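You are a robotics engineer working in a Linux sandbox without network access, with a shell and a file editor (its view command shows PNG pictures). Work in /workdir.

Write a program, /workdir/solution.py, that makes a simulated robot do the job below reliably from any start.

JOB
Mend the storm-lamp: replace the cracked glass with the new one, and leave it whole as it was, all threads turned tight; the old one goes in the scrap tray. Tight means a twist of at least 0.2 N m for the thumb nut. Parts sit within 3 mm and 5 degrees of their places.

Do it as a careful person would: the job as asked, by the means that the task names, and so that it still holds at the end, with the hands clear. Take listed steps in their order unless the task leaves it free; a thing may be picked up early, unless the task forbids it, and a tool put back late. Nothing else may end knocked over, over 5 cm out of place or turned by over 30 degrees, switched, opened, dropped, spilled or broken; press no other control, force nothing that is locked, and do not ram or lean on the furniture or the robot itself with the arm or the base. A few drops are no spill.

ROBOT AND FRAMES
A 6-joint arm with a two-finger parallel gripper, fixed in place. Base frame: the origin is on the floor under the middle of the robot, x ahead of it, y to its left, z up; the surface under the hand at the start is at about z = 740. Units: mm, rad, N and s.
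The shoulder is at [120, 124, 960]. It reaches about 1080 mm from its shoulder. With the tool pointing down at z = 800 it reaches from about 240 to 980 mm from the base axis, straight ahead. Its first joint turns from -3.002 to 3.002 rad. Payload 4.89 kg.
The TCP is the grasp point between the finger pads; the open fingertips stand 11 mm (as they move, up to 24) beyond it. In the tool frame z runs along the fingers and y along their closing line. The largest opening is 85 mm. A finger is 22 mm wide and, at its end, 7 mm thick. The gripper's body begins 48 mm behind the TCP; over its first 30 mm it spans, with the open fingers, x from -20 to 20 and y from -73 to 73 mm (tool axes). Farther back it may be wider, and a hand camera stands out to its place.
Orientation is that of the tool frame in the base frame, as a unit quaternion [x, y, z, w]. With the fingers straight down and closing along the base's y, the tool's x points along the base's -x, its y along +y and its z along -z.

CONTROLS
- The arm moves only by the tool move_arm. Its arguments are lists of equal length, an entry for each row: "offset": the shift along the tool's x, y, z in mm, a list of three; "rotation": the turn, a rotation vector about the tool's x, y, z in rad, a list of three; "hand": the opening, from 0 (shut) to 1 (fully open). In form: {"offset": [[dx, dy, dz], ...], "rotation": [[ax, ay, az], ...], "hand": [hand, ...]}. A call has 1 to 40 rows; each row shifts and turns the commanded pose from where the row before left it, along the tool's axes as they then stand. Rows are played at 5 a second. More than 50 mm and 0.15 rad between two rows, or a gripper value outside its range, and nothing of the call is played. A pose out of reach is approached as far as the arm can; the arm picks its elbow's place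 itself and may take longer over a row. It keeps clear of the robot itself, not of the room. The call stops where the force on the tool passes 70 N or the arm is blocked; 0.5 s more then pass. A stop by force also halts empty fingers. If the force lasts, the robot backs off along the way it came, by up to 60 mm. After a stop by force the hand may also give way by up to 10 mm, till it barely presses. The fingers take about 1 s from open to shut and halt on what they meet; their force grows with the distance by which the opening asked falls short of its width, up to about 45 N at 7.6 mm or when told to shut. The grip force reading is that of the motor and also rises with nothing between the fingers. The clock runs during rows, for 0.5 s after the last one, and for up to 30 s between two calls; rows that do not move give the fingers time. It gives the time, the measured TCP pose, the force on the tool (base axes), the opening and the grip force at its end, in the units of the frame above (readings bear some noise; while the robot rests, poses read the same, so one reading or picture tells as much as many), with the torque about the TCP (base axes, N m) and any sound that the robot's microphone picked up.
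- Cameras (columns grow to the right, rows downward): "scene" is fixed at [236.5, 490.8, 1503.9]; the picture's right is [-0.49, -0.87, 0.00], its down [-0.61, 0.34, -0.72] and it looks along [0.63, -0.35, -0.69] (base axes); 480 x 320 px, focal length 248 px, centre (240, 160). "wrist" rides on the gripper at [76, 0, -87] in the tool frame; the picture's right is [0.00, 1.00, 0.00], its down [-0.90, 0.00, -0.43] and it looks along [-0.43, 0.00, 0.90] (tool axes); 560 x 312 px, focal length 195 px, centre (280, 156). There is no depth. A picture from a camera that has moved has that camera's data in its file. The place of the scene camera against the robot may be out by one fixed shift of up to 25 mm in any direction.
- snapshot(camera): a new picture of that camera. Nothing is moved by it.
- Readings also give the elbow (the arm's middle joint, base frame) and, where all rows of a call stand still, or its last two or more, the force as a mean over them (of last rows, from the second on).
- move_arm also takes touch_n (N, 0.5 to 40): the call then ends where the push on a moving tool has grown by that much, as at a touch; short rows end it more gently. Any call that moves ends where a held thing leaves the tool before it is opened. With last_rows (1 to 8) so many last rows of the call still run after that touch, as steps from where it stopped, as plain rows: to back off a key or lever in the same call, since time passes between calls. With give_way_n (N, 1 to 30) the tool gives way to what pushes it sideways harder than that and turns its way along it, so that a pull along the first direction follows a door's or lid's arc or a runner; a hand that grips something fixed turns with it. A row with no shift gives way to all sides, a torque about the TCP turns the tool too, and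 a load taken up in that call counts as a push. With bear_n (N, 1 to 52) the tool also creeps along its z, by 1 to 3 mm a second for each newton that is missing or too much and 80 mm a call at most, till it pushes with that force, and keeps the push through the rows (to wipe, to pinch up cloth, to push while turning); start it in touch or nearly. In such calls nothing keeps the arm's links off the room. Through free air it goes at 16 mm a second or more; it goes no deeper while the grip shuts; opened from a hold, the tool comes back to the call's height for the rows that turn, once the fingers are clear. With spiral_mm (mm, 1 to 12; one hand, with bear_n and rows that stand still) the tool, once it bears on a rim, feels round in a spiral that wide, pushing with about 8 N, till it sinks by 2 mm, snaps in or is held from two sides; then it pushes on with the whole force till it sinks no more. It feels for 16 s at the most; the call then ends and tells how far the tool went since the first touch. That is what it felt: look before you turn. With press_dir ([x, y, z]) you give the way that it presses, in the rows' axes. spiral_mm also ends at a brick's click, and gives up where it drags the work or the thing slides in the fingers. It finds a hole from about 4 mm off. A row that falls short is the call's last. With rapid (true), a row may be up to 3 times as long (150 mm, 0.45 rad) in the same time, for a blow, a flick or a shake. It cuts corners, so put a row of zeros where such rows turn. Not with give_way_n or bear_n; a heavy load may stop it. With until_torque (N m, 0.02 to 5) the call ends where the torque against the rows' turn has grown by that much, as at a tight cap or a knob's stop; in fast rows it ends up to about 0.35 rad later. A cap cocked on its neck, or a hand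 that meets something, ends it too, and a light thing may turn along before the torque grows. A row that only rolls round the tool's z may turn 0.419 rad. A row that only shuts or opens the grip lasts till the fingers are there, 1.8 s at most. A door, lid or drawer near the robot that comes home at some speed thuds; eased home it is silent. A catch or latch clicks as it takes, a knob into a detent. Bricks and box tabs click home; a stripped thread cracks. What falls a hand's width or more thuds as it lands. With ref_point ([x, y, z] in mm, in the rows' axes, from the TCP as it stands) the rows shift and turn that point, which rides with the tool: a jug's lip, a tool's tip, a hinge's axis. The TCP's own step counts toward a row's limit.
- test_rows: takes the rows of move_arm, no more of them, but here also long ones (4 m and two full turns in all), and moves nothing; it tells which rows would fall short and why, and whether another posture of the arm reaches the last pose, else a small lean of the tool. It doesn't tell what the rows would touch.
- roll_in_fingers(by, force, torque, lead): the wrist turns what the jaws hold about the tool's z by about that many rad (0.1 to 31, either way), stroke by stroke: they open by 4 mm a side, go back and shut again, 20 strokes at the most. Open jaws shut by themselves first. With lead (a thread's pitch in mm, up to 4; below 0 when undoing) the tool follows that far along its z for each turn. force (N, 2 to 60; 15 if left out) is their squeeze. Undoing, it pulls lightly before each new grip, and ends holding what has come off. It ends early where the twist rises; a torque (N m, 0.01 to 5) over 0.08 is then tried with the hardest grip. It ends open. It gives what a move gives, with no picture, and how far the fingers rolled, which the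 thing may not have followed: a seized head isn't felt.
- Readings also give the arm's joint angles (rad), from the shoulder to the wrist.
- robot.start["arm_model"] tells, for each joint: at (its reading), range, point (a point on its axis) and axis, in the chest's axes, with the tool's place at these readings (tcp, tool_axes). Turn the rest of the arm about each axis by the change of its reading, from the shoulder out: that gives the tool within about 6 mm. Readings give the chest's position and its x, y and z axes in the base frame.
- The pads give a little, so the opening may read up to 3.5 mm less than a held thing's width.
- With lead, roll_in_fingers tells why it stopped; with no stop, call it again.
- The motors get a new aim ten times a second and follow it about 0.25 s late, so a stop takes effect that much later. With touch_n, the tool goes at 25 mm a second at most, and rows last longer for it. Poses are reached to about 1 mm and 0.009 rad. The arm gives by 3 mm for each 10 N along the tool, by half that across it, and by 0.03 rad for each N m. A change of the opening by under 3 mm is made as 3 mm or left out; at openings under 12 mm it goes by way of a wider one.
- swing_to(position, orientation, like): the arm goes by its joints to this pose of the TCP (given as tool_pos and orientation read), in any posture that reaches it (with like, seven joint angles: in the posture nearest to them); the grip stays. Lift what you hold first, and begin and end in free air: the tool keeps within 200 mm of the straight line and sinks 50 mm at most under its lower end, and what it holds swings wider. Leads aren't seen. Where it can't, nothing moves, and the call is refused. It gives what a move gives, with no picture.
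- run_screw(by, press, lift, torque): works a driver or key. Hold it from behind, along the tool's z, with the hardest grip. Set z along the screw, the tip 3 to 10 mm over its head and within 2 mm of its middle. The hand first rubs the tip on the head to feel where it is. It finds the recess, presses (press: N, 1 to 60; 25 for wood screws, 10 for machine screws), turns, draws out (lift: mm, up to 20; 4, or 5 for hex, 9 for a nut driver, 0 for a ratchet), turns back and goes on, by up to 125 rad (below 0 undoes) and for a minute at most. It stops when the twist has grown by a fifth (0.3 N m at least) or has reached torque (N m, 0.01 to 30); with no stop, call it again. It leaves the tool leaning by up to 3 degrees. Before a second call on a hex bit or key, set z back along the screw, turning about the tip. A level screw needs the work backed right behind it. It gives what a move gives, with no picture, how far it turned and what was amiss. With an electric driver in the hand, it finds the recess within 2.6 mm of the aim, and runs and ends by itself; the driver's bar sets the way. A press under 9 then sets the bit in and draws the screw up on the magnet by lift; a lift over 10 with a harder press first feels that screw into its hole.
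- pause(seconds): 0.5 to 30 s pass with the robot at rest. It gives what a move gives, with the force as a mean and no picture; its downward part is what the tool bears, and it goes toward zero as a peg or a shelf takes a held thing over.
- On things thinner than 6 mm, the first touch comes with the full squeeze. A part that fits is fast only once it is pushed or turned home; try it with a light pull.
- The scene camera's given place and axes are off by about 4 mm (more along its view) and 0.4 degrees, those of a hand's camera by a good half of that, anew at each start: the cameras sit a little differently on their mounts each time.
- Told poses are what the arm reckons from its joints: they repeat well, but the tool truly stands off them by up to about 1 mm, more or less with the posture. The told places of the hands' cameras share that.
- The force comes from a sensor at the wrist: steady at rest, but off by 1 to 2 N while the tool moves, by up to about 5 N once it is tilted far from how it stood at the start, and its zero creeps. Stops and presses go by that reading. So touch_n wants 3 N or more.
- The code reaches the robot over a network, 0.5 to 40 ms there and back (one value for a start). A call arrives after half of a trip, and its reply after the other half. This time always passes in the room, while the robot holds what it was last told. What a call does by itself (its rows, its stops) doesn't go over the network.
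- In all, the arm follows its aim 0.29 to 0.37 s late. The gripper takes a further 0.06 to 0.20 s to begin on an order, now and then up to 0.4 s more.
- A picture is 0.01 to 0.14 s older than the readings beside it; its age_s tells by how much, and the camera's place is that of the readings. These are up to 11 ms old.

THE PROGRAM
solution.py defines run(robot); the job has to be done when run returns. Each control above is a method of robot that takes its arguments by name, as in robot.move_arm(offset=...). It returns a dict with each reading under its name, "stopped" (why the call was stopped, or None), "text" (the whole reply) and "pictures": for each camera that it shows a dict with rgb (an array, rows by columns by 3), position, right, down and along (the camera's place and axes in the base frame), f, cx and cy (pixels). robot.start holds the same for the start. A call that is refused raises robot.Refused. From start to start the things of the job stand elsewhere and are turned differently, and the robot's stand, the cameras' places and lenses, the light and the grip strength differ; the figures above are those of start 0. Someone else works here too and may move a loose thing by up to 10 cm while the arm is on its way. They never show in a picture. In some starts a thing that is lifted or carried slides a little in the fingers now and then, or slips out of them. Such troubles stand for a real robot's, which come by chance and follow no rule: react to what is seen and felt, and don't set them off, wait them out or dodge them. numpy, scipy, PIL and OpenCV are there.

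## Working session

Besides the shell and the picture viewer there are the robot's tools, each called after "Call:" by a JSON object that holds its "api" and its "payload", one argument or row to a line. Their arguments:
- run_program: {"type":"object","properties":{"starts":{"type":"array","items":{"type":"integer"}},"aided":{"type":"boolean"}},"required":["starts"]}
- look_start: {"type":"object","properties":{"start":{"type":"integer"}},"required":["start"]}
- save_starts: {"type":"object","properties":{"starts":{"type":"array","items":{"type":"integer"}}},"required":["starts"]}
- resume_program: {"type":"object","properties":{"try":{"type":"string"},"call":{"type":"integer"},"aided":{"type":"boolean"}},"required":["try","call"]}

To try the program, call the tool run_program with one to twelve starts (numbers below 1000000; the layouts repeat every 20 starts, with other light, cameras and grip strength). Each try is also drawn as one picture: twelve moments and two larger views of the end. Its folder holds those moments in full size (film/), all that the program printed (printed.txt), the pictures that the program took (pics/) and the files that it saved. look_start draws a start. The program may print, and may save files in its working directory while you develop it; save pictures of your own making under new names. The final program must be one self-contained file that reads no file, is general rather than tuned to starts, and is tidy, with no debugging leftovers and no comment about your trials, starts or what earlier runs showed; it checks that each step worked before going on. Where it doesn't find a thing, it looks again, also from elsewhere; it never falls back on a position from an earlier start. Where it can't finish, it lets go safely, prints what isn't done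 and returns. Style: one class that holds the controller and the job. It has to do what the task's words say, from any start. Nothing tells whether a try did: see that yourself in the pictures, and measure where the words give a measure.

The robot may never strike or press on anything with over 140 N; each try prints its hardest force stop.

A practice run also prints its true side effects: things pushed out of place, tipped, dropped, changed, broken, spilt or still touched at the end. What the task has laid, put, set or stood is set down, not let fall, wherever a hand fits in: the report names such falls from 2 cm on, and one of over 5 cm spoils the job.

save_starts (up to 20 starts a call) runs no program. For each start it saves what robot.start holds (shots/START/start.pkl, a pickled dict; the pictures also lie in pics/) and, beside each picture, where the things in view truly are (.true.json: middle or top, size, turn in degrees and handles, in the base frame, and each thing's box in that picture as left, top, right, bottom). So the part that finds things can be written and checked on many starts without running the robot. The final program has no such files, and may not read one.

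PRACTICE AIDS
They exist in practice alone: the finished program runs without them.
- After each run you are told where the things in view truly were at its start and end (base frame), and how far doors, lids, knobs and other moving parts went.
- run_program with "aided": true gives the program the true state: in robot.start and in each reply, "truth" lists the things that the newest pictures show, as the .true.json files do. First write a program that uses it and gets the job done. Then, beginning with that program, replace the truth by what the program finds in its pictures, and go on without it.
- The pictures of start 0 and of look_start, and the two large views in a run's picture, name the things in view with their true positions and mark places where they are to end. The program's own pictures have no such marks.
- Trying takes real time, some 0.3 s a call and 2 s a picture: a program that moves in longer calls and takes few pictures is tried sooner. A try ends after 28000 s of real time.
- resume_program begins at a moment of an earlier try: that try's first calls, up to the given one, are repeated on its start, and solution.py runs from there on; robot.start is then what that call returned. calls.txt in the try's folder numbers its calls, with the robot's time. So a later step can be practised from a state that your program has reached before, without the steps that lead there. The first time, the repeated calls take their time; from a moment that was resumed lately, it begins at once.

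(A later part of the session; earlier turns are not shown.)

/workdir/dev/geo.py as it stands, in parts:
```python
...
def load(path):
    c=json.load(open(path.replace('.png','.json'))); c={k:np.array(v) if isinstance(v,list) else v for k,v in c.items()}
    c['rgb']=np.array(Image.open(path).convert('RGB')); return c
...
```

Call:
{"api": "run_program", "payload": {
  "starts": [1,3,4,5,7,9,11,13,14,15,17,19],
  "aided": true
}}

```text
start 1: the program ran to its end; ended at 30 s after 28 calls; force stops 0; side effects: none; picture: runs/010_start1/film.png
truly, at the start (base frame, mm): new glass middle [537.0, 177.0, 790.0], turned 23.0 degrees; storm-lamp hood middle [600.0, 360.0, 899.0], turned -90.0 degrees; thumb nut middle [600.0, 420.0, 893.0], turned -90.0 degrees; thumb nut middle [600.0, 300.0, 893.0], turned -90.0 degrees; cracked glass middle [600.0, 360.0, 830.0], turned -90.0 degrees; scrap tray top [552.0, 677.0, 744.0], turned -62.0 degrees; leaflet middle [839.0, 71.0, 873.0], turned -97.0 degrees
truly, at the end (base frame, mm): new glass middle [537.0, 177.0, 790.0], turned 23.0 degrees; storm-lamp hood middle [600.0, 360.0, 899.0], turned -90.0 degrees; thumb nut middle [600.0, 420.0, 893.0], turned -90.0 degrees; thumb nut middle [600.0, 300.0, 893.0], turned -90.0 degrees; cracked glass middle [600.0, 360.0, 830.0], turned -90.0 degrees; scrap tray top [552.0, 677.0, 744.0], turned -62.0 degrees; storm-lamp base middle [600.0, 360.0, 818.0], turned -90.0 degrees; leaflet middle [839.0, 71.0, 873.0], turned -97.0 degrees
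   extra out of reach, approached as far as the arm can row 10 (row 10: joint 3 at its end (1 is at the shoulder); short by 12.0 mm and 0.0 rad)
   extra out of reach, approached as far as the arm can row 8 (row 8: joint 3 at its end (1 is at the shoulder); short by 37.0 mm and 0.017 rad)

start 3: the program ran to its end; ended at 30 s after 28 calls; force stops 0; side effects: none; picture: runs/010_start3/film.png
truly, at the start (base frame, mm): new glass middle [615.0, 102.0, 790.0], turned -9.0 degrees; storm-lamp hood middle [600.0, 260.0, 899.0], turned -90.0 degrees; thumb nut middle [600.0, 320.0, 893.0], turned -90.0 degrees; thumb nut middle [600.0, 200.0, 893.0], turned -90.0 degrees; cracked glass middle [600.0, 260.0, 830.0], turned -90.0 degrees; scrap tray top [580.0, 545.0, 744.0], turned -60.0 degrees
truly, at the end (base frame, mm): new glass middle [615.0, 102.0, 790.0], turned -9.0 degrees; storm-lamp hood middle [600.0, 260.0, 899.0], turned -90.0 degrees; thumb nut middle [600.0, 320.0, 893.0], turned -90.0 degrees; thumb nut middle [600.0, 200.0, 893.0], turned -90.0 degrees; cracked glass middle [600.0, 260.0, 830.0], turned -90.0 degrees; scrap tray top [580.0, 545.0, 744.0], turned -60.0 degrees; storm-lamp base middle [600.0, 260.0, 818.0], turned -90.0 degrees; leaflet middle [852.0, 2.0, 873.0], turned -82.0 degrees

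start 4: the program ran to its end; ended at 28 s after 28 calls; force stops 0; side effects: none; picture: runs/010_start4/film.png
truly, at the start (base frame, mm): new glass middle [592.0, 100.0, 790.0], turned 125.0 degrees; storm-lamp hood middle [650.0, 260.0, 899.0], turned -90.0 degrees; thumb nut middle [650.0, 320.0, 893.0], turned -90.0 degrees; thumb nut middle [650.0, 200.0, 893.0], turned -90.0 degrees; cracked glass middle [650.0, 260.0, 830.0], turned -90.0 degrees; scrap tray top [736.0, 554.0, 744.0], turned -59.0 degrees; storm-lamp base middle [650.0, 260.0, 818.0], turned -90.0 degrees
truly, at the end (base frame, mm): new glass middle [592.0, 100.0, 790.0], turned 125.0 degrees; storm-lamp hood middle [650.0, 260.0, 899.0], turned -90.0 degrees; thumb nut middle [650.0, 320.0, 893.0], turned -90.0 degrees; thumb nut middle [650.0, 200.0, 893.0], turned -90.0 degrees; cracked glass middle [650.0, 260.0, 830.0], turned -90.0 degrees; scrap tray top [736.0, 554.0, 744.0], turned -59.0 degrees; storm-lamp base middle [650.0, 260.0, 818.0], turned -90.0 degrees; leaflet middle [904.0, -22.0, 873.0], turned -81.0 degrees
   extra out of reach, approached as far as the arm can row 11 (row 11: joint 3 at its end (1 is at the shoulder); short by 22.0 mm and 0.0 rad)
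   extra out of reach, approached as far as the arm can row 5 (row 5: joint 3 at its end (1 is at the shoulder); short by 22.0 mm and 0.0 rad)

start 5: the program ran to its end; ended at 28 s after 28 calls; force stops 0; side effects: none; picture: runs/010_start5/film.png
truly, at the start (base frame, mm): new glass middle [674.0, 154.0, 790.0], turned -174.0 degrees; storm-lamp hood middle [650.0, 360.0, 899.0], turned -90.0 degrees; thumb nut middle [650.0, 420.0, 893.0], turned -90.0 degrees; thumb nut middle [650.0, 300.0, 893.0], turned -90.0 degrees; cracked glass middle [650.0, 360.0, 830.0], turned -90.0 degrees; scrap tray top [632.0, 688.0, 744.0], turned -107.0 degrees; leaflet middle [915.0, 103.0, 873.0], turned -86.0 degrees
truly, at the end (base frame, mm): new glass middle [674.0, 154.0, 790.0], turned -174.0 degrees; storm-lamp hood middle [650.0, 360.0, 899.0], turned -90.0 degrees; thumb nut middle [650.0, 420.0, 893.0], turned -90.0 degrees; thumb nut middle [650.0, 300.0, 893.0], turned -90.0 degrees; cracked glass middle [650.0, 360.0, 830.0], turned -90.0 degrees; scrap tray top [632.0, 688.0, 744.0], turned -107.0 degrees; leaflet middle [915.0, 103.0, 873.0], turned -86.0 degrees; storm-lamp base middle [650.0, 360.0, 818.0], turned -90.0 degrees
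   extra out of reach, approached as far as the arm can row 9 (row 9: joint 3 at its end (1 is at the shoulder); short by 37.0 mm and 0.0 rad)
   extra out of reach, approached as far as the arm can row 5 (row 5: joint 3 at its end (1 is at the shoulder); short by 19.0 mm and 0.0 rad)

start 7: the program ran to its end; ended at 31 s after 28 calls; force stops 0; side effects: none; picture: runs/010_start7/film.png
truly, at the start (base frame, mm): new glass middle [599.0, -39.0, 790.0], turned 11.0 degrees; storm-lamp hood middle [650.0, 260.0, 899.0], turned -90.0 degrees; thumb nut middle [650.0, 320.0, 893.0], turned -90.0 degrees; thumb nut middle [650.0, 200.0, 893.0], turned -90.0 degrees; cracked glass middle [650.0, 260.0, 830.0], turned -90.0 degrees; scrap tray top [561.0, 457.0, 744.0], turned -96.0 degrees
truly, at the end (base frame, mm): new glass middle [599.0, -39.0, 790.0], turned 11.0 degrees; storm-lamp hood middle [650.0, 260.0, 899.0], turned -90.0 degrees; thumb nut middle [650.0, 320.0, 893.0], turned -90.0 degrees; thumb nut middle [650.0, 200.0, 893.0], turned -90.0 degrees; cracked glass middle [650.0, 260.0, 830.0], turned -90.0 degrees; scrap tray top [561.0, 457.0, 744.0], turned -96.0 degrees; leaflet middle [930.0, -24.0, 873.0], turned -85.0 degrees; storm-lamp base middle [650.0, 260.0, 818.0], turned -90.0 degrees
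   extra out of reach, approached as far as the arm can row 11 (row 11: joint 3 at its end (1 is at the shoulder); short by 22.0 mm and 0.0 rad)

start 9: the program ran to its end; ended at 32 s after 28 calls; force stops 0; side effects: none; picture: runs/010_start9/film.png
truly, at the start (base frame, mm): new glass middle [591.0, 14.0, 790.0], turned -4.0 degrees; storm-lamp hood middle [650.0, 260.0, 899.0], turned -90.0 degrees; thumb nut middle [650.0, 320.0, 893.0], turned -90.0 degrees; thumb nut middle [650.0, 200.0, 893.0], turned -90.0 degrees; cracked glass middle [650.0, 260.0, 830.0], turned -90.0 degrees; scrap tray top [799.0, 495.0, 744.0], turned -123.0 degrees
truly, at the end (base frame, mm): new glass middle [591.0, 14.0, 790.0], turned -4.0 degrees; storm-lamp hood middle [650.0, 260.0, 899.0], turned -90.0 degrees; thumb nut middle [650.0, 320.0, 893.0], turned -90.0 degrees; thumb nut middle [650.0, 200.0, 893.0], turned -90.0 degrees; cracked glass middle [650.0, 260.0, 830.0], turned -90.0 degrees; scrap tray top [799.0, 495.0, 744.0], turned -123.0 degrees; storm-lamp base middle [650.0, 260.0, 818.0], turned -90.0 degrees; leaflet middle [920.0, 79.0, 873.0], turned -80.0 degrees
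   extra out of reach, approached as far as the arm can row 11 (row 11: joint 3 at its end (1 is at the shoulder); short by 22.0 mm and 0.0 rad)
   extra out of reach, approached as far as the arm can row 5 (row 5: joint 3 at its end (1 is at the shoulder); short by 42.0 mm and 0.017 rad)

start 11: the program ran to its end; ended at 28 s after 28 calls; force stops 0; side effects: none; picture: runs/010_start11/film.png
truly, at the start (base frame, mm): new glass middle [593.0, 180.0, 790.0], turned 94.0 degrees; storm-lamp hood middle [600.0, 310.0, 899.0], turned -90.0 degrees; thumb nut middle [600.0, 370.0, 893.0], turned -90.0 degrees; thumb nut middle [600.0, 250.0, 893.0], turned -90.0 degrees; cracked glass middle [600.0, 310.0, 830.0], turned -90.0 degrees; scrap tray top [721.0, 546.0, 744.0], turned -111.0 degrees
truly, at the end (base frame, mm): new glass middle [593.0, 180.0, 790.0], turned 94.0 degrees; storm-lamp hood middle [600.0, 310.0, 899.0], turned -90.0 degrees; thumb nut middle [600.0, 370.0, 893.0], turned -90.0 degrees; thumb nut middle [600.0, 250.0, 893.0], turned -90.0 degrees; cracked glass middle [600.0, 310.0, 830.0], turned -90.0 degrees; scrap tray top [721.0, 546.0, 744.0], turned -111.0 degrees; storm-lamp base middle [600.0, 310.0, 818.0], turned -90.0 degrees; leaflet middle [895.0, 60.0, 873.0], turned -94.0 degrees; scrap tray middle [721.0, 546.0, 755.0], turned -111.0 degrees
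   extra out of reach, approached as far as the arm can row 11 (row 11: joint 3 at its end (1 is at the shoulder); short by 5.0 mm and 0.0 rad)
   extra out of reach, approached as far as the arm can row 5 (row 5: joint 3 at its end (1 is at the shoulder); short by 29.0 mm and 0.017 rad)

start 13: the program ran to its end; ended at 30 s after 28 calls; force stops 0; side effects: none; picture: runs/010_start13/film.png
truly, at the start (base frame, mm): new glass middle [760.0, 93.0, 790.0], turned 126.0 degrees; storm-lamp hood middle [700.0, 260.0, 899.0], turned -90.0 degrees; thumb nut middle [700.0, 320.0, 893.0], turned -90.0 degrees; thumb nut middle [700.0, 200.0, 893.0], turned -90.0 degrees; cracked glass middle [700.0, 260.0, 830.0], turned -90.0 degrees; scrap tray top [616.0, 489.0, 744.0], turned -88.0 degrees; storm-lamp base middle [700.0, 260.0, 818.0], turned -90.0 degrees
truly, at the end (base frame, mm): new glass middle [760.0, 93.0, 790.0], turned 126.0 degrees; storm-lamp hood middle [700.0, 260.0, 899.0], turned -90.0 degrees; thumb nut middle [700.0, 320.0, 893.0], turned -90.0 degrees; thumb nut middle [700.0, 200.0, 893.0], turned -90.0 degrees; cracked glass middle [700.0, 260.0, 830.0], turned -90.0 degrees; scrap tray top [616.0, 489.0, 744.0], turned -88.0 degrees; leaflet middle [966.0, 80.0, 873.0], turned -84.0 degrees; storm-lamp base middle [700.0, 260.0, 818.0], turned -90.0 degrees
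   extra out of reach, approached as far as the arm can row 9 (row 9: joint 3 at its end (1 is at the shoulder); short by 20.0 mm and 0.0 rad)

start 14: the program ran to its end; ended at 29 s after 28 calls; force stops 0; side effects: none; picture: runs/010_start14/film.png
truly, at the start (base frame, mm): new glass middle [623.0, 154.0, 790.0], turned 150.0 degrees; storm-lamp hood middle [650.0, 310.0, 899.0], turned -90.0 degrees; thumb nut middle [650.0, 370.0, 893.0], turned -90.0 degrees; thumb nut middle [650.0, 250.0, 893.0], turned -90.0 degrees; cracked glass middle [650.0, 310.0, 830.0], turned -90.0 degrees; scrap tray top [642.0, 604.0, 744.0], turned -53.0 degrees
truly, at the end (base frame, mm): new glass middle [623.0, 154.0, 790.0], turned 150.0 degrees; storm-lamp hood middle [650.0, 310.0, 899.0], turned -90.0 degrees; thumb nut middle [650.0, 370.0, 893.0], turned -90.0 degrees; thumb nut middle [650.0, 250.0, 893.0], turned -90.0 degrees; cracked glass middle [650.0, 310.0, 830.0], turned -90.0 degrees; scrap tray top [642.0, 604.0, 744.0], turned -53.0 degrees; storm-lamp base middle [650.0, 310.0, 818.0], turned -90.0 degrees; leaflet middle [893.0, -31.0, 873.0], turned -101.0 degrees
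   extra out of reach, approached as far as the arm can row 10 (row 10: joint 3 at its end (1 is at the shoulder); short by 27.0 mm and 0.0 rad)
   extra out of reach, approached as far as the arm can row 6 (row 6: joint 3 at its end (1 is at the shoulder); short by 17.0 mm and 0.0 rad)

start 15: the program ran to its end; ended at 29 s after 28 calls; force stops 0; side effects: none; picture: runs/010_start15/film.png
truly, at the start (base frame, mm): new glass middle [780.0, 356.0, 790.0], turned 96.0 degrees; storm-lamp hood middle [650.0, 360.0, 899.0], turned -90.0 degrees; thumb nut middle [650.0, 420.0, 893.0], turned -90.0 degrees; thumb nut middle [650.0, 300.0, 893.0], turned -90.0 degrees; cracked glass middle [650.0, 360.0, 830.0], turned -90.0 degrees; scrap tray top [619.0, 580.0, 744.0], turned -59.0 degrees
truly, at the end (base frame, mm): new glass middle [780.0, 356.0, 790.0], turned 96.0 degrees; storm-lamp hood middle [650.0, 360.0, 899.0], turned -90.0 degrees; thumb nut middle [650.0, 420.0, 893.0], turned -90.0 degrees; thumb nut middle [650.0, 300.0, 893.0], turned -90.0 degrees; cracked glass middle [650.0, 360.0, 830.0], turned -90.0 degrees; scrap tray top [619.0, 580.0, 744.0], turned -59.0 degrees; storm-lamp base middle [650.0, 360.0, 818.0], turned -90.0 degrees; scrap tray middle [619.0, 580.0, 755.0], turned -59.0 degrees
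   extra out of reach, approached as far as the arm can row 9 (row 9: joint 3 at its end (1 is at the shoulder); short by 39.0 mm and 0.0 rad)
   extra out of reach, approached as far as the arm can row 6 (row 6: joint 3 at its end (1 is at the shoulder); short by 40.0 mm and 0.0 rad)

start 17: the program ran to its end; ended at 27 s after 28 calls; force stops 0; side effects: none; picture: runs/010_start17/film.png
truly, at the start (base frame, mm): new glass middle [565.0, 222.0, 790.0], turned -50.0 degrees; storm-lamp hood middle [600.0, 410.0, 899.0], turned -90.0 degrees; thumb nut middle [600.0, 470.0, 893.0], turned -90.0 degrees; thumb nut middle [600.0, 350.0, 893.0], turned -90.0 degrees; cracked glass middle [600.0, 410.0, 830.0], turned -90.0 degrees; scrap tray top [574.0, 618.0, 744.0], turned -121.0 degrees; storm-lamp base middle [600.0, 410.0, 818.0], turned -90.0 degrees; scrap tray middle [574.0, 618.0, 755.0], turned -121.0 degrees
truly, at the end (base frame, mm): new glass middle [565.0, 222.0, 790.0], turned -50.0 degrees; storm-lamp hood middle [600.0, 410.0, 899.0], turned -90.0 degrees; thumb nut middle [600.0, 470.0, 893.0], turned -90.0 degrees; thumb nut middle [600.0, 350.0, 893.0], turned -90.0 degrees; cracked glass middle [600.0, 410.0, 830.0], turned -90.0 degrees; scrap tray top [574.0, 618.0, 744.0], turned -121.0 degrees; storm-lamp base middle [600.0, 410.0, 818.0], turned -90.0 degrees; leaflet middle [844.0, 34.0, 873.0], turned -85.0 degrees
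   extra out of reach, approached as far as the arm can row 9 (row 9: joint 3 at its end (1 is at the shoulder); short by 20.0 mm and 0.0 rad)

start 19: the program ran to its end; ended at 32 s after 28 calls; force stops 0; side effects: none; picture: runs/010_start19/film.png
truly, at the start (base frame, mm): new glass middle [533.0, -275.0, 790.0], turned 96.0 degrees; storm-lamp hood middle [600.0, 10.0, 899.0], turned -90.0 degrees; thumb nut middle [600.0, 70.0, 893.0], turned -90.0 degrees; thumb nut middle [600.0, -50.0, 893.0], turned -90.0 degrees; cracked glass middle [600.0, 10.0, 830.0], turned -90.0 degrees; scrap tray top [569.0, 264.0, 744.0], turned -124.0 degrees; storm-lamp base middle [600.0, 10.0, 818.0], turned -90.0 degrees; leaflet middle [798.0, -163.0, 873.0], turned -91.0 degrees
truly, at the end (base frame, mm): new glass middle [533.0, -275.0, 790.0], turned 96.0 degrees; storm-lamp hood middle [600.0, 10.0, 899.0], turned -90.0 degrees; thumb nut middle [600.0, 70.0, 893.0], turned -90.0 degrees; thumb nut middle [600.0, -50.0, 893.0], turned -90.0 degrees; cracked glass middle [600.0, 10.0, 830.0], turned -90.0 degrees; scrap tray top [569.0, 264.0, 744.0], turned -124.0 degrees; leaflet middle [798.0, -163.0, 873.0], turned -91.0 degrees; storm-lamp base middle [600.0, 10.0, 818.0], turned -90.0 degrees
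```

```bash
cd /workdir; ls runs; cat > dev/shots.py <<'EOF'
import pickle,glob,numpy as np
from PIL import Image, ImageDraw
def runs(pat): return sorted(glob.glob('/workdir/runs/'+pat))
def shots(d): return pickle.load(open(d+'/shots.pkl','rb'))
def sheet(ims,out,cols,scale=1,labels=None):
    ims=[Image.fromarray(np.ascontiguousarray(i)) for i in ims]
    ims=[i.resize((int(i.width*scale),int(i.height*scale)),Image.BICUBIC) for i in ims]
    w=max(i.width for i in ims);h=max(i.height for i in ims)
    M=Image.new('RGB',(w*cols,h*((len(ims)+cols-1)//cols)))
    for k,i in enumerate(ims):
        if labels: ImageDraw.Draw(i).text((3,3),str(labels[k]),fill=(255,255,0))
        M.paste(i,((k%cols)*w,(k//cols)*h))
    M.save(out)
EOF
python3 - <<'EOF'
import sys; sys.path.insert(0,'dev')
from shots import *
R=runs('01[0-9]_*')+runs('02[01]_*')
sheet([shots(d)[0][2]['pictures']['wrist']['rgb'] for d in R],'pics/a.png',3,1,[d[-11:] for d in R])
sheet([shots(d)[k][2]['pictures']['wrist']['rgb'][20:230,150:410] for d in R for k in (5,11)],'pics/b.png',6,1.2)
EOF
```

```text
002_start0
003_start0
004_start0
005_start0
006_start0
007_start0
008_start0
009_start0
010_start1
010_start11
010_start13
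010_start14
010_start15
010_start17
010_start19
010_start3
010_start4
010_start5
010_start7
010_start9
```

View /workdir/pics/a.png

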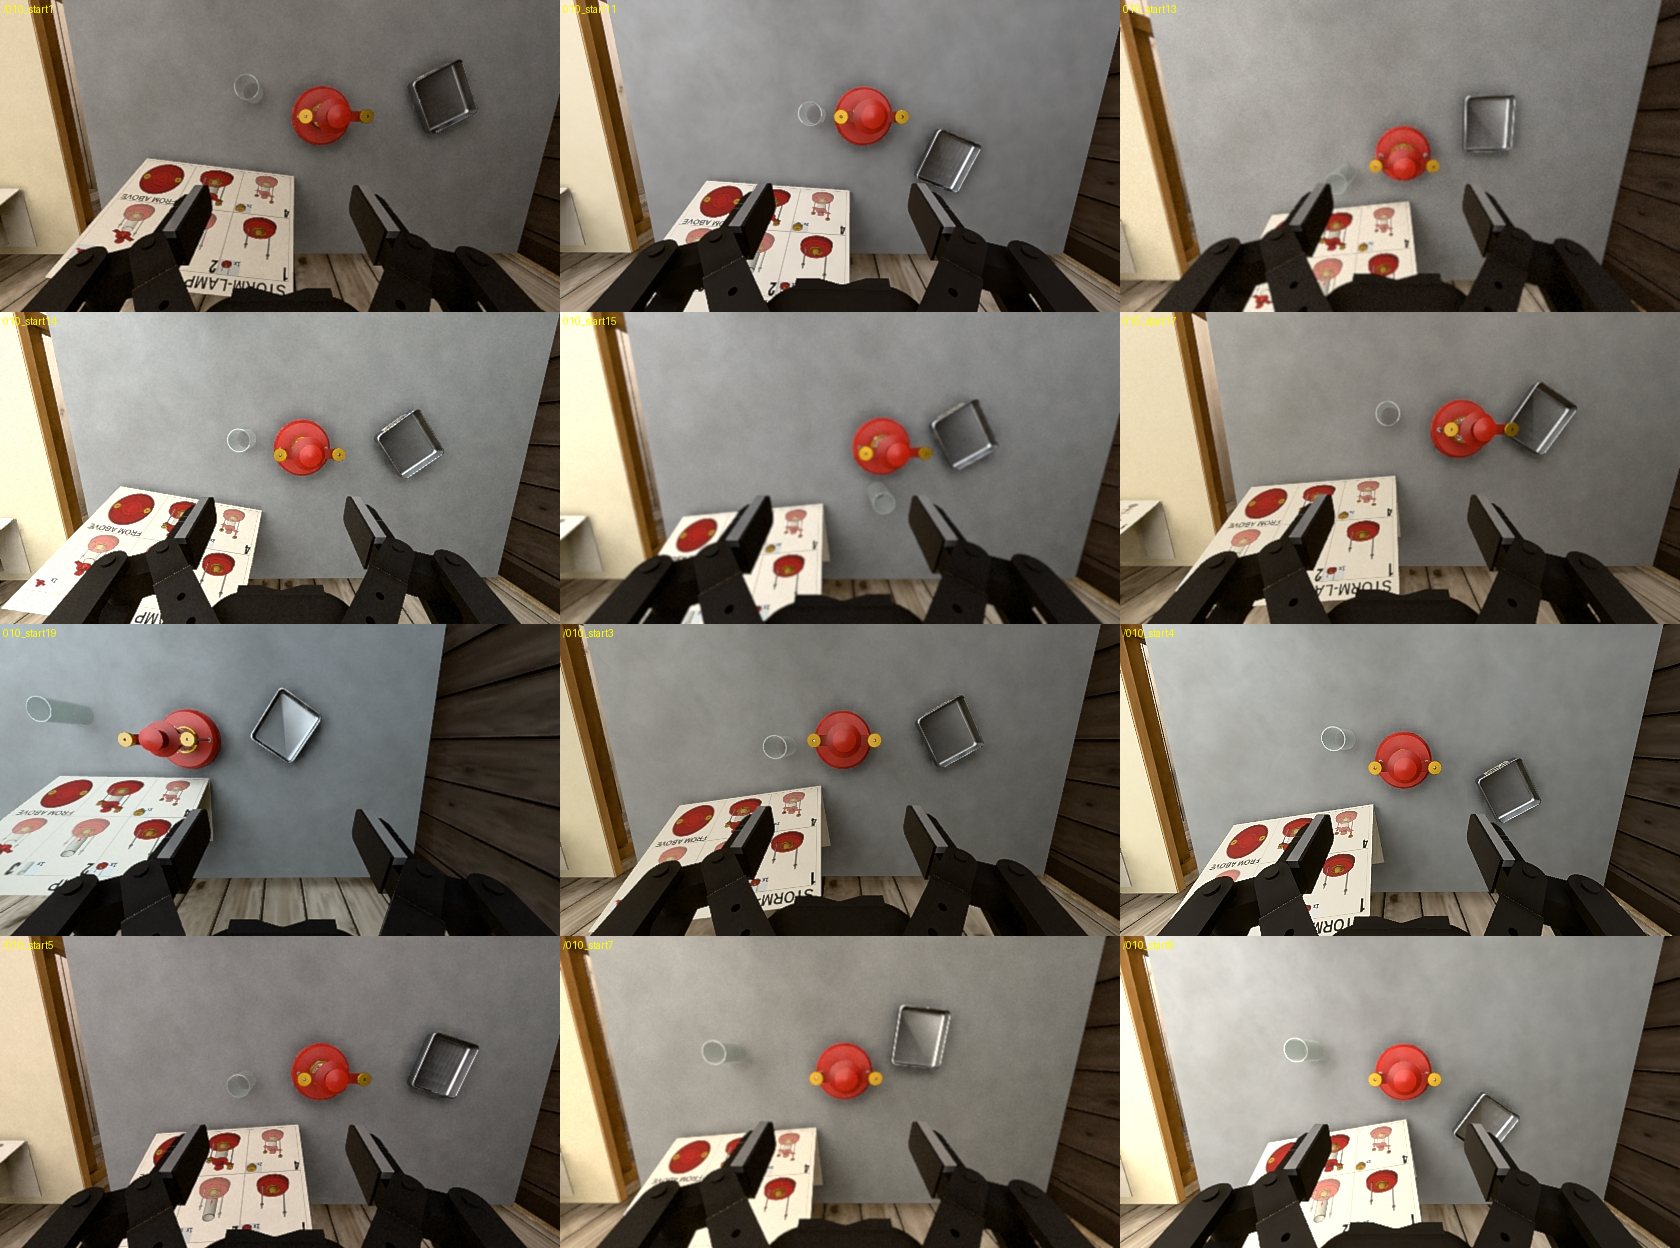

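View /workdir/pics/b.png

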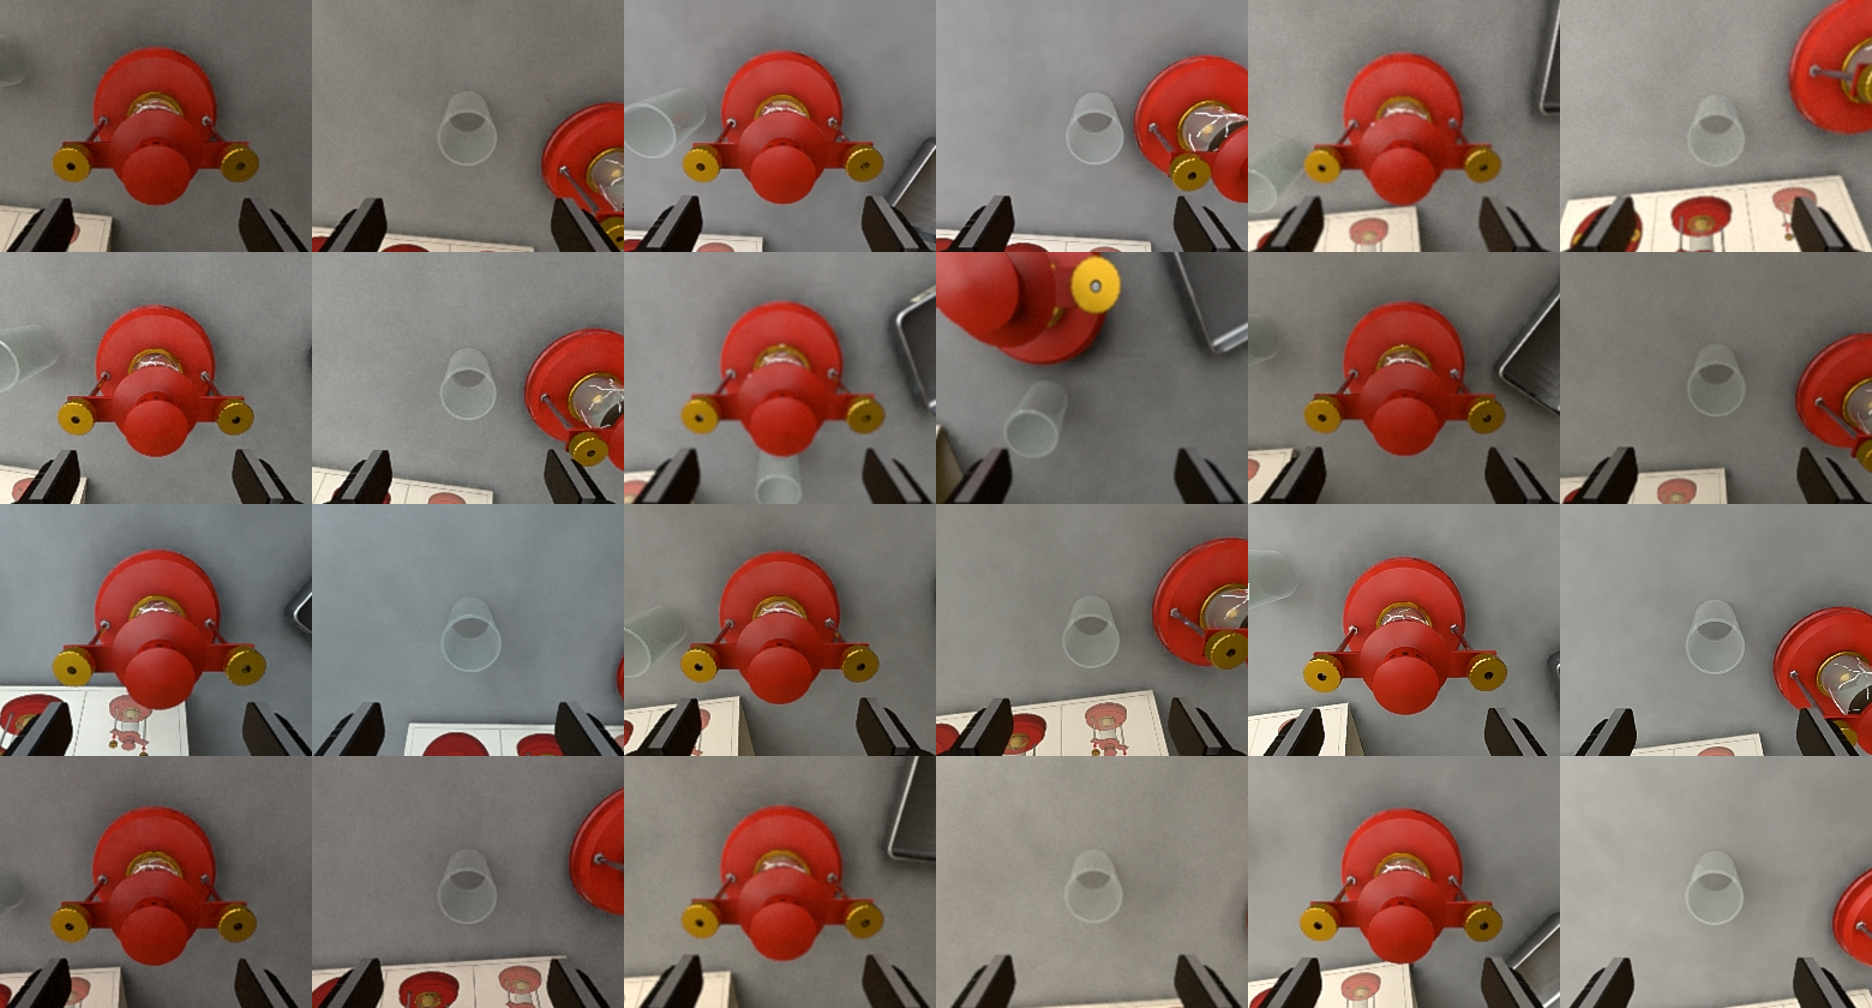

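```bash
cd /workdir; ls; ls dev runs; cat dev/base.py; cat dev/geo.py dev/shots.py dev/mont.py
```

```text
dev
pics
runs
shots
solution.py
start0
dev:
base.py
geo.py
mont.py
shots.py

runs:
002_start0
003_start0
004_start0
005_start0
006_start0
007_start0
008_start0
009_start0
010_start1
010_start11
010_start13
010_start14
010_start15
010_start17
010_start19
010_start3
010_start4
010_start5
010_start7
010_start9
import numpy as np, pickle
from scipy.spatial.transform import Rotation as Rot
DOWN = np.array([[-1.,0,0],[0,1,0],[0,0,-1]])
Z=[0,0,0]
def down(yaw=0., pitch=0.):
    return Rot.from_euler('z', yaw).as_matrix() @ Rot.from_euler('y', pitch).as_matrix() @ DOWN
class Arm:
    def __init__(s, robot, hand=None):
        s.robot=robot; s.take(robot.start); s.hand=min(1,s.r['opening']/85) if hand is None else hand; s.shots=[]; s.ap=s.p.copy(); s.aR=s.R.copy()
    def take(s, r):
        s.r=r; s.p=np.array(r['tool_pos'],float); s.R=Rot.from_quat(r['orientation']).as_matrix(); return r
    def raw(a,off,rot,tag='',hand=None,**kw):
        hand=[a.hand]*len(off) if hand is None else hand
        a.hand=hand[-1]
        r=a.take(a.robot.move_arm(offset=off,rotation=rot,hand=hand,**kw))
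        for o,w in zip(off,rot):
            a.ap=a.ap+a.aR@np.array(o,float); a.aR=a.aR@Rot.from_rotvec(w).as_matrix()
        if r['stopped'] or 'bear_n' in kw: a.ap=a.p.copy(); a.aR=a.R.copy()
        if tag: print(tag,r['clock'],r['tool_pos'],'j',r['joint angles'][-1],'F',r.get('mean force',r['ft_force']),'T',r['wrist_torque'],'o',r['opening'],r['grip_force'],(r['stopped'] or '')[:90],r.get('sound',''))
        for k in r:
            if k not in KEYS and not k.startswith('stopped'): print('   extra',k,r[k])
        return r
    def go(s,p,R=None,hand=None,step=45,ang=0.14,rest=0,tag='',**kw):
        R=s.aR if R is None else R
        if hand is not None: s.hand=hand
        rv=Rot.from_matrix(s.aR.T@R).as_rotvec(); d=np.array(p,float)-s.ap
        n=int(max(1,np.ceil(np.linalg.norm(d)/step),np.ceil(np.linalg.norm(rv)/ang)))
        off=[];Rk=s.aR
        for i in range(n):
            off.append((Rk.T@d/n).tolist()); Rk=Rk@Rot.from_rotvec(rv/n).as_matrix()
        return s.raw(off+[Z]*rest,[(rv/n).tolist()]*n+[Z]*rest,tag,**kw)
    def fine(s,p,R,tag=''):
        s.go(p,R,rest=1)
        for i in range(3):
            if np.linalg.norm(s.p-p)<0.45: break
            s.ap=s.p.copy(); s.aR=s.R.copy(); s.go(p,R,rest=1)
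        s.ap=np.array(p,float)
        if tag: print(tag,s.p)
    def grip(s,mm,tag=''): return s.raw([Z],[Z],tag,hand=[mm/85])
    def snap(s,cam='wrist',tag=''):
        r=s.robot.snapshot(camera=cam); s.shots.append((tag,s.r,r)); pickle.dump(s.shots,open('shots.pkl','wb')); return r['pictures'][cam]
    def tr(a,*names):
        a.snap()
        print('      T',[(t['name'][-5:],t.get('centre',t.get('top')),t['yaw'],t.get('tilt')) for t in a.shots[-1][2]['truth'] if any(n in t['name'] for n in names)])
    def view(s,target,dist,yaw,pitch):
        R=down(yaw,pitch)
        cam=np.array(target)-dist*(R@np.array([-0.43,0,0.903]))
        return cam-R@np.array([76,0,-87.]),R
    def roll(a,ang,dz=0,tag='',**kw):
        n=int(np.ceil(abs(ang)/0.41))
        return a.raw([[0,0,dz/n]]*n,[[0,0,ang/n]]*n,tag,**kw)
    def j(a): return a.r['joint angles'][-1]
KEYS=['stopped', 'text', 'clock', 'tool_pos', 'orientation', 'ft_force', 'mean force', 'wrist_torque', 'opening', 'grip_force', 'joint angles', 'elbow', "joints allow a turn about the tool's z of", 'chest position', 'chest axes', 'truth', 'pictures']
import numpy as np, json, cv2
from PIL import Image
def load(path):
    c=json.load(open(path.replace('.png','.json'))); c={k:np.array(v) if isinstance(v,list) else v for k,v in c.items()}
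    c['rgb']=np.array(Image.open(path).convert('RGB')); return c
def proj(c,P):
    d=np.asarray(P,float)-c['position']; z=d@c['along']
    return np.stack([c['cx']+c['f']*(d@c['right'])/z, c['cy']+c['f']*(d@c['down'])/z],-1)
def plane(c,o,u,v,us,vs):
    P=np.array(o)+us[None,:,None]*np.array(u)+vs[:,None,None]*np.array(v)
    q=proj(c,P).astype(np.float32)-0.5
    return cv2.remap(c['rgb'],q[...,0],q[...,1],cv2.INTER_CUBIC)
import pickle,glob,numpy as np
from PIL import Image, ImageDraw
def runs(pat): return sorted(glob.glob('/workdir/runs/'+pat))
def shots(d): return pickle.load(open(d+'/shots.pkl','rb'))
def sheet(ims,out,cols,scale=1,labels=None):
    ims=[Image.fromarray(np.ascontiguousarray(i)) for i in ims]
    ims=[i.resize((int(i.width*scale),int(i.height*scale)),Image.BICUBIC) for i in ims]
    w=max(i.width for i in ims);h=max(i.height for i in ims)
    M=Image.new('RGB',(w*cols,h*((len(ims)+cols-1)//cols)))
    for k,i in enumerate(ims):
        if labels: ImageDraw.Draw(i).text((3,3),str(labels[k]),fill=(255,255,0))
        M.paste(i,((k%cols)*w,(k//cols)*h))
    M.save(out)
import sys
from PIL import Image, ImageDraw
def mont(files,out,cols=2,scale=1.5,crop=None):
    ims=[Image.open(f).convert('RGB') for f in files]
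    if crop: ims=[i.crop(crop) for i in ims]
    ims=[i.resize((int(i.width*scale),int(i.height*scale)),Image.BICUBIC) for i in ims]
    w=max(i.width for i in ims);h=max(i.height for i in ims)
    M=Image.new('RGB',(w*cols,h*((len(ims)+cols-1)//cols)))
    for k,(i,f) in enumerate(zip(ims,files)):
        ImageDraw.Draw(i).text((3,3),'/'.join(f.split('/')[-3::2]),fill=(255,255,0))
        M.paste(i,((k%cols)*w,(k//cols)*h))
    M.save(out)
if __name__=='__main__':
    out=sys.argv[1];cols=int(sys.argv[2]);sc=float(sys.argv[3]);f=sys.argv[4:]
    crop=None
    if ',' in f[0]: crop=tuple(map(int,f[0].split(',')));f=f[1:]
    mont(f,out,cols,sc,crop)
```

View /workdir/start0/pics/000_scene.png

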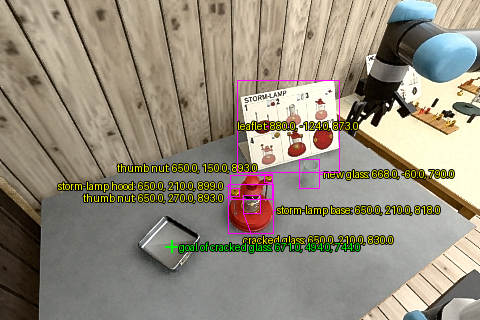

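View /workdir/start0/pics/000_wrist.png

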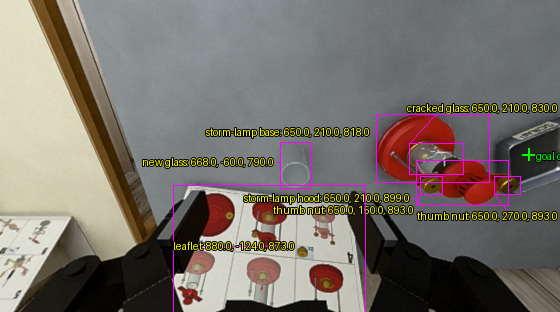

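```bash
cd /workdir; cat > /tmp/a.py <<'E'
import sys; sys.path.insert(0,'dev')
from shots import *
S=shots('runs/010_start1')
sheet([s[2]['pictures']['wrist']['rgb'] for s in S],'/tmp/m.png',3,1,[s[0] for s in S])
S=shots('runs/006_start0')
print([(i,s[0],s[1]['tool_pos']) for i,s in enumerate(S)])
sheet([s[2]['pictures']['wrist']['rgb'] for s in S][:18],'/tmp/m2.png',3,1,[str(i)+s[0] for i,s in enumerate(S)])
print(S[0][2]['truth'])
print({k:(v if k!='rgb' else v.shape) for k,v in S[0][2]['pictures']['wrist'].items()})
E
python3 /tmp/a.py
```

```text
[(0, '', [668.3, -59.8, 950.0]), (1, '', [668.5, -60.0, 879.4]), (2, '', [667.4, -59.6, 825.5]), (3, '', [667.4, -59.8, 825.8]), (4, '', [667.7, -59.9, 859.7]), (5, '', [649.5, 209.9, 895.0]), (6, '', [649.9, 208.9, 960.1]), (7, '', [481.9, 429.2, 850.7]), (8, '', [481.0, 429.7, 783.2]), (9, '', [481.0, 429.7, 783.4]), (10, '', [649.9, 209.8, 945.0]), (11, '', [650.3, 210.1, 916.4]), (12, '', [649.7, 209.9, 1000.3]), (13, '', [479.6, 130.2, 801.1]), (14, '', [481.5, 130.3, 768.5]), (15, '', [650.2, 150.3, 930.2]), (16, '', [649.7, 149.8, 918.4]), (17, '', [649.7, 149.7, 917.4]), (18, '', [649.9, 149.6, 916.6]), (19, '', [649.8, 150.0, 909.5]), (20, '', [650.2, 149.8, 1000.3]), (21, '', [478.7, 286.1, 800.6]), (22, '', [480.0, 290.3, 768.1]), (23, '', [650.2, 270.0, 929.7]), (24, '', [650.1, 270.2, 919.6]), (25, '', [650.5, 270.0, 919.6]), (26, '', [650.5, 270.1, 919.6]), (27, '', [650.9, 268.9, 999.3])]
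[{'name': 'new glass', 'centre': [668.0, -60.0, 790.0], 'size': [56.0, 55.0, 100.0], 'yaw': -167.0, 'tilt': 0, 'foot_top_z': [740.0, 840.0]}, {'name': 'storm-lamp hood', 'centre': [481.0, 430.0, 765.0], 'size': [142.0, 72.0, 51.0], 'yaw': -95.0, 'tilt': 0, 'foot_top_z': [740.0, 791.0]}, {'name': 'thumb nut', 'centre': [480.0, 290.0, 749.0], 'size': [27.0, 27.0, 18.0], 'yaw': -136.0, 'tilt': 0, 'foot_top_z': [740.0, 758.0]}, {'name': 'thumb nut', 'centre': [481.0, 130.0, 749.0], 'size': [27.0, 27.0, 18.0], 'yaw': -128.0, 'tilt': 0, 'foot_top_z': [740.0, 758.0]}, {'name': 'cracked glass', 'centre': [670.0, 494.0, 794.0], 'size': [56.0, 55.0, 100.0], 'yaw': -180.0, 'tilt': 0, 'foot_top_z': [744.0, 844.0]}, {'name': 'scrap tray', 'top': [671.0, 494.0, 744.0], 'size': [124.0, 144.0], 'yaw': -60.0}, {'name': 'leaflet', 'centre': [880.0, -124.0, 873.0], 'size': [420.0, 193.0, 265.0], 'yaw': -99.0, 'tilt': 0, 'foot_top_z': [740.0, 1005.0]}, {'name': 'storm-lamp base', 'centre': [650.0, 210.0, 818.0], 'size': [156.0, 156.0, 156.0], 'yaw': -90.0, 'tilt': 0, 'foot_top_z': [740.0, 896.0]}]
{'position': array([ 593. ,  -60.1, 1037.5]), 'right': array([-0.0052,  1.    , -0.0029]), 'down': array([0.9032, 0.0059, 0.4291]), 'along': array([ 4.291e-01, -4.000e-04, -9.032e-01]), 'f': 195.1, 'cx': 280.0, 'cy': 156.0, 'age_s': 0.02, 'rgb': (312, 560, 3)}
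```

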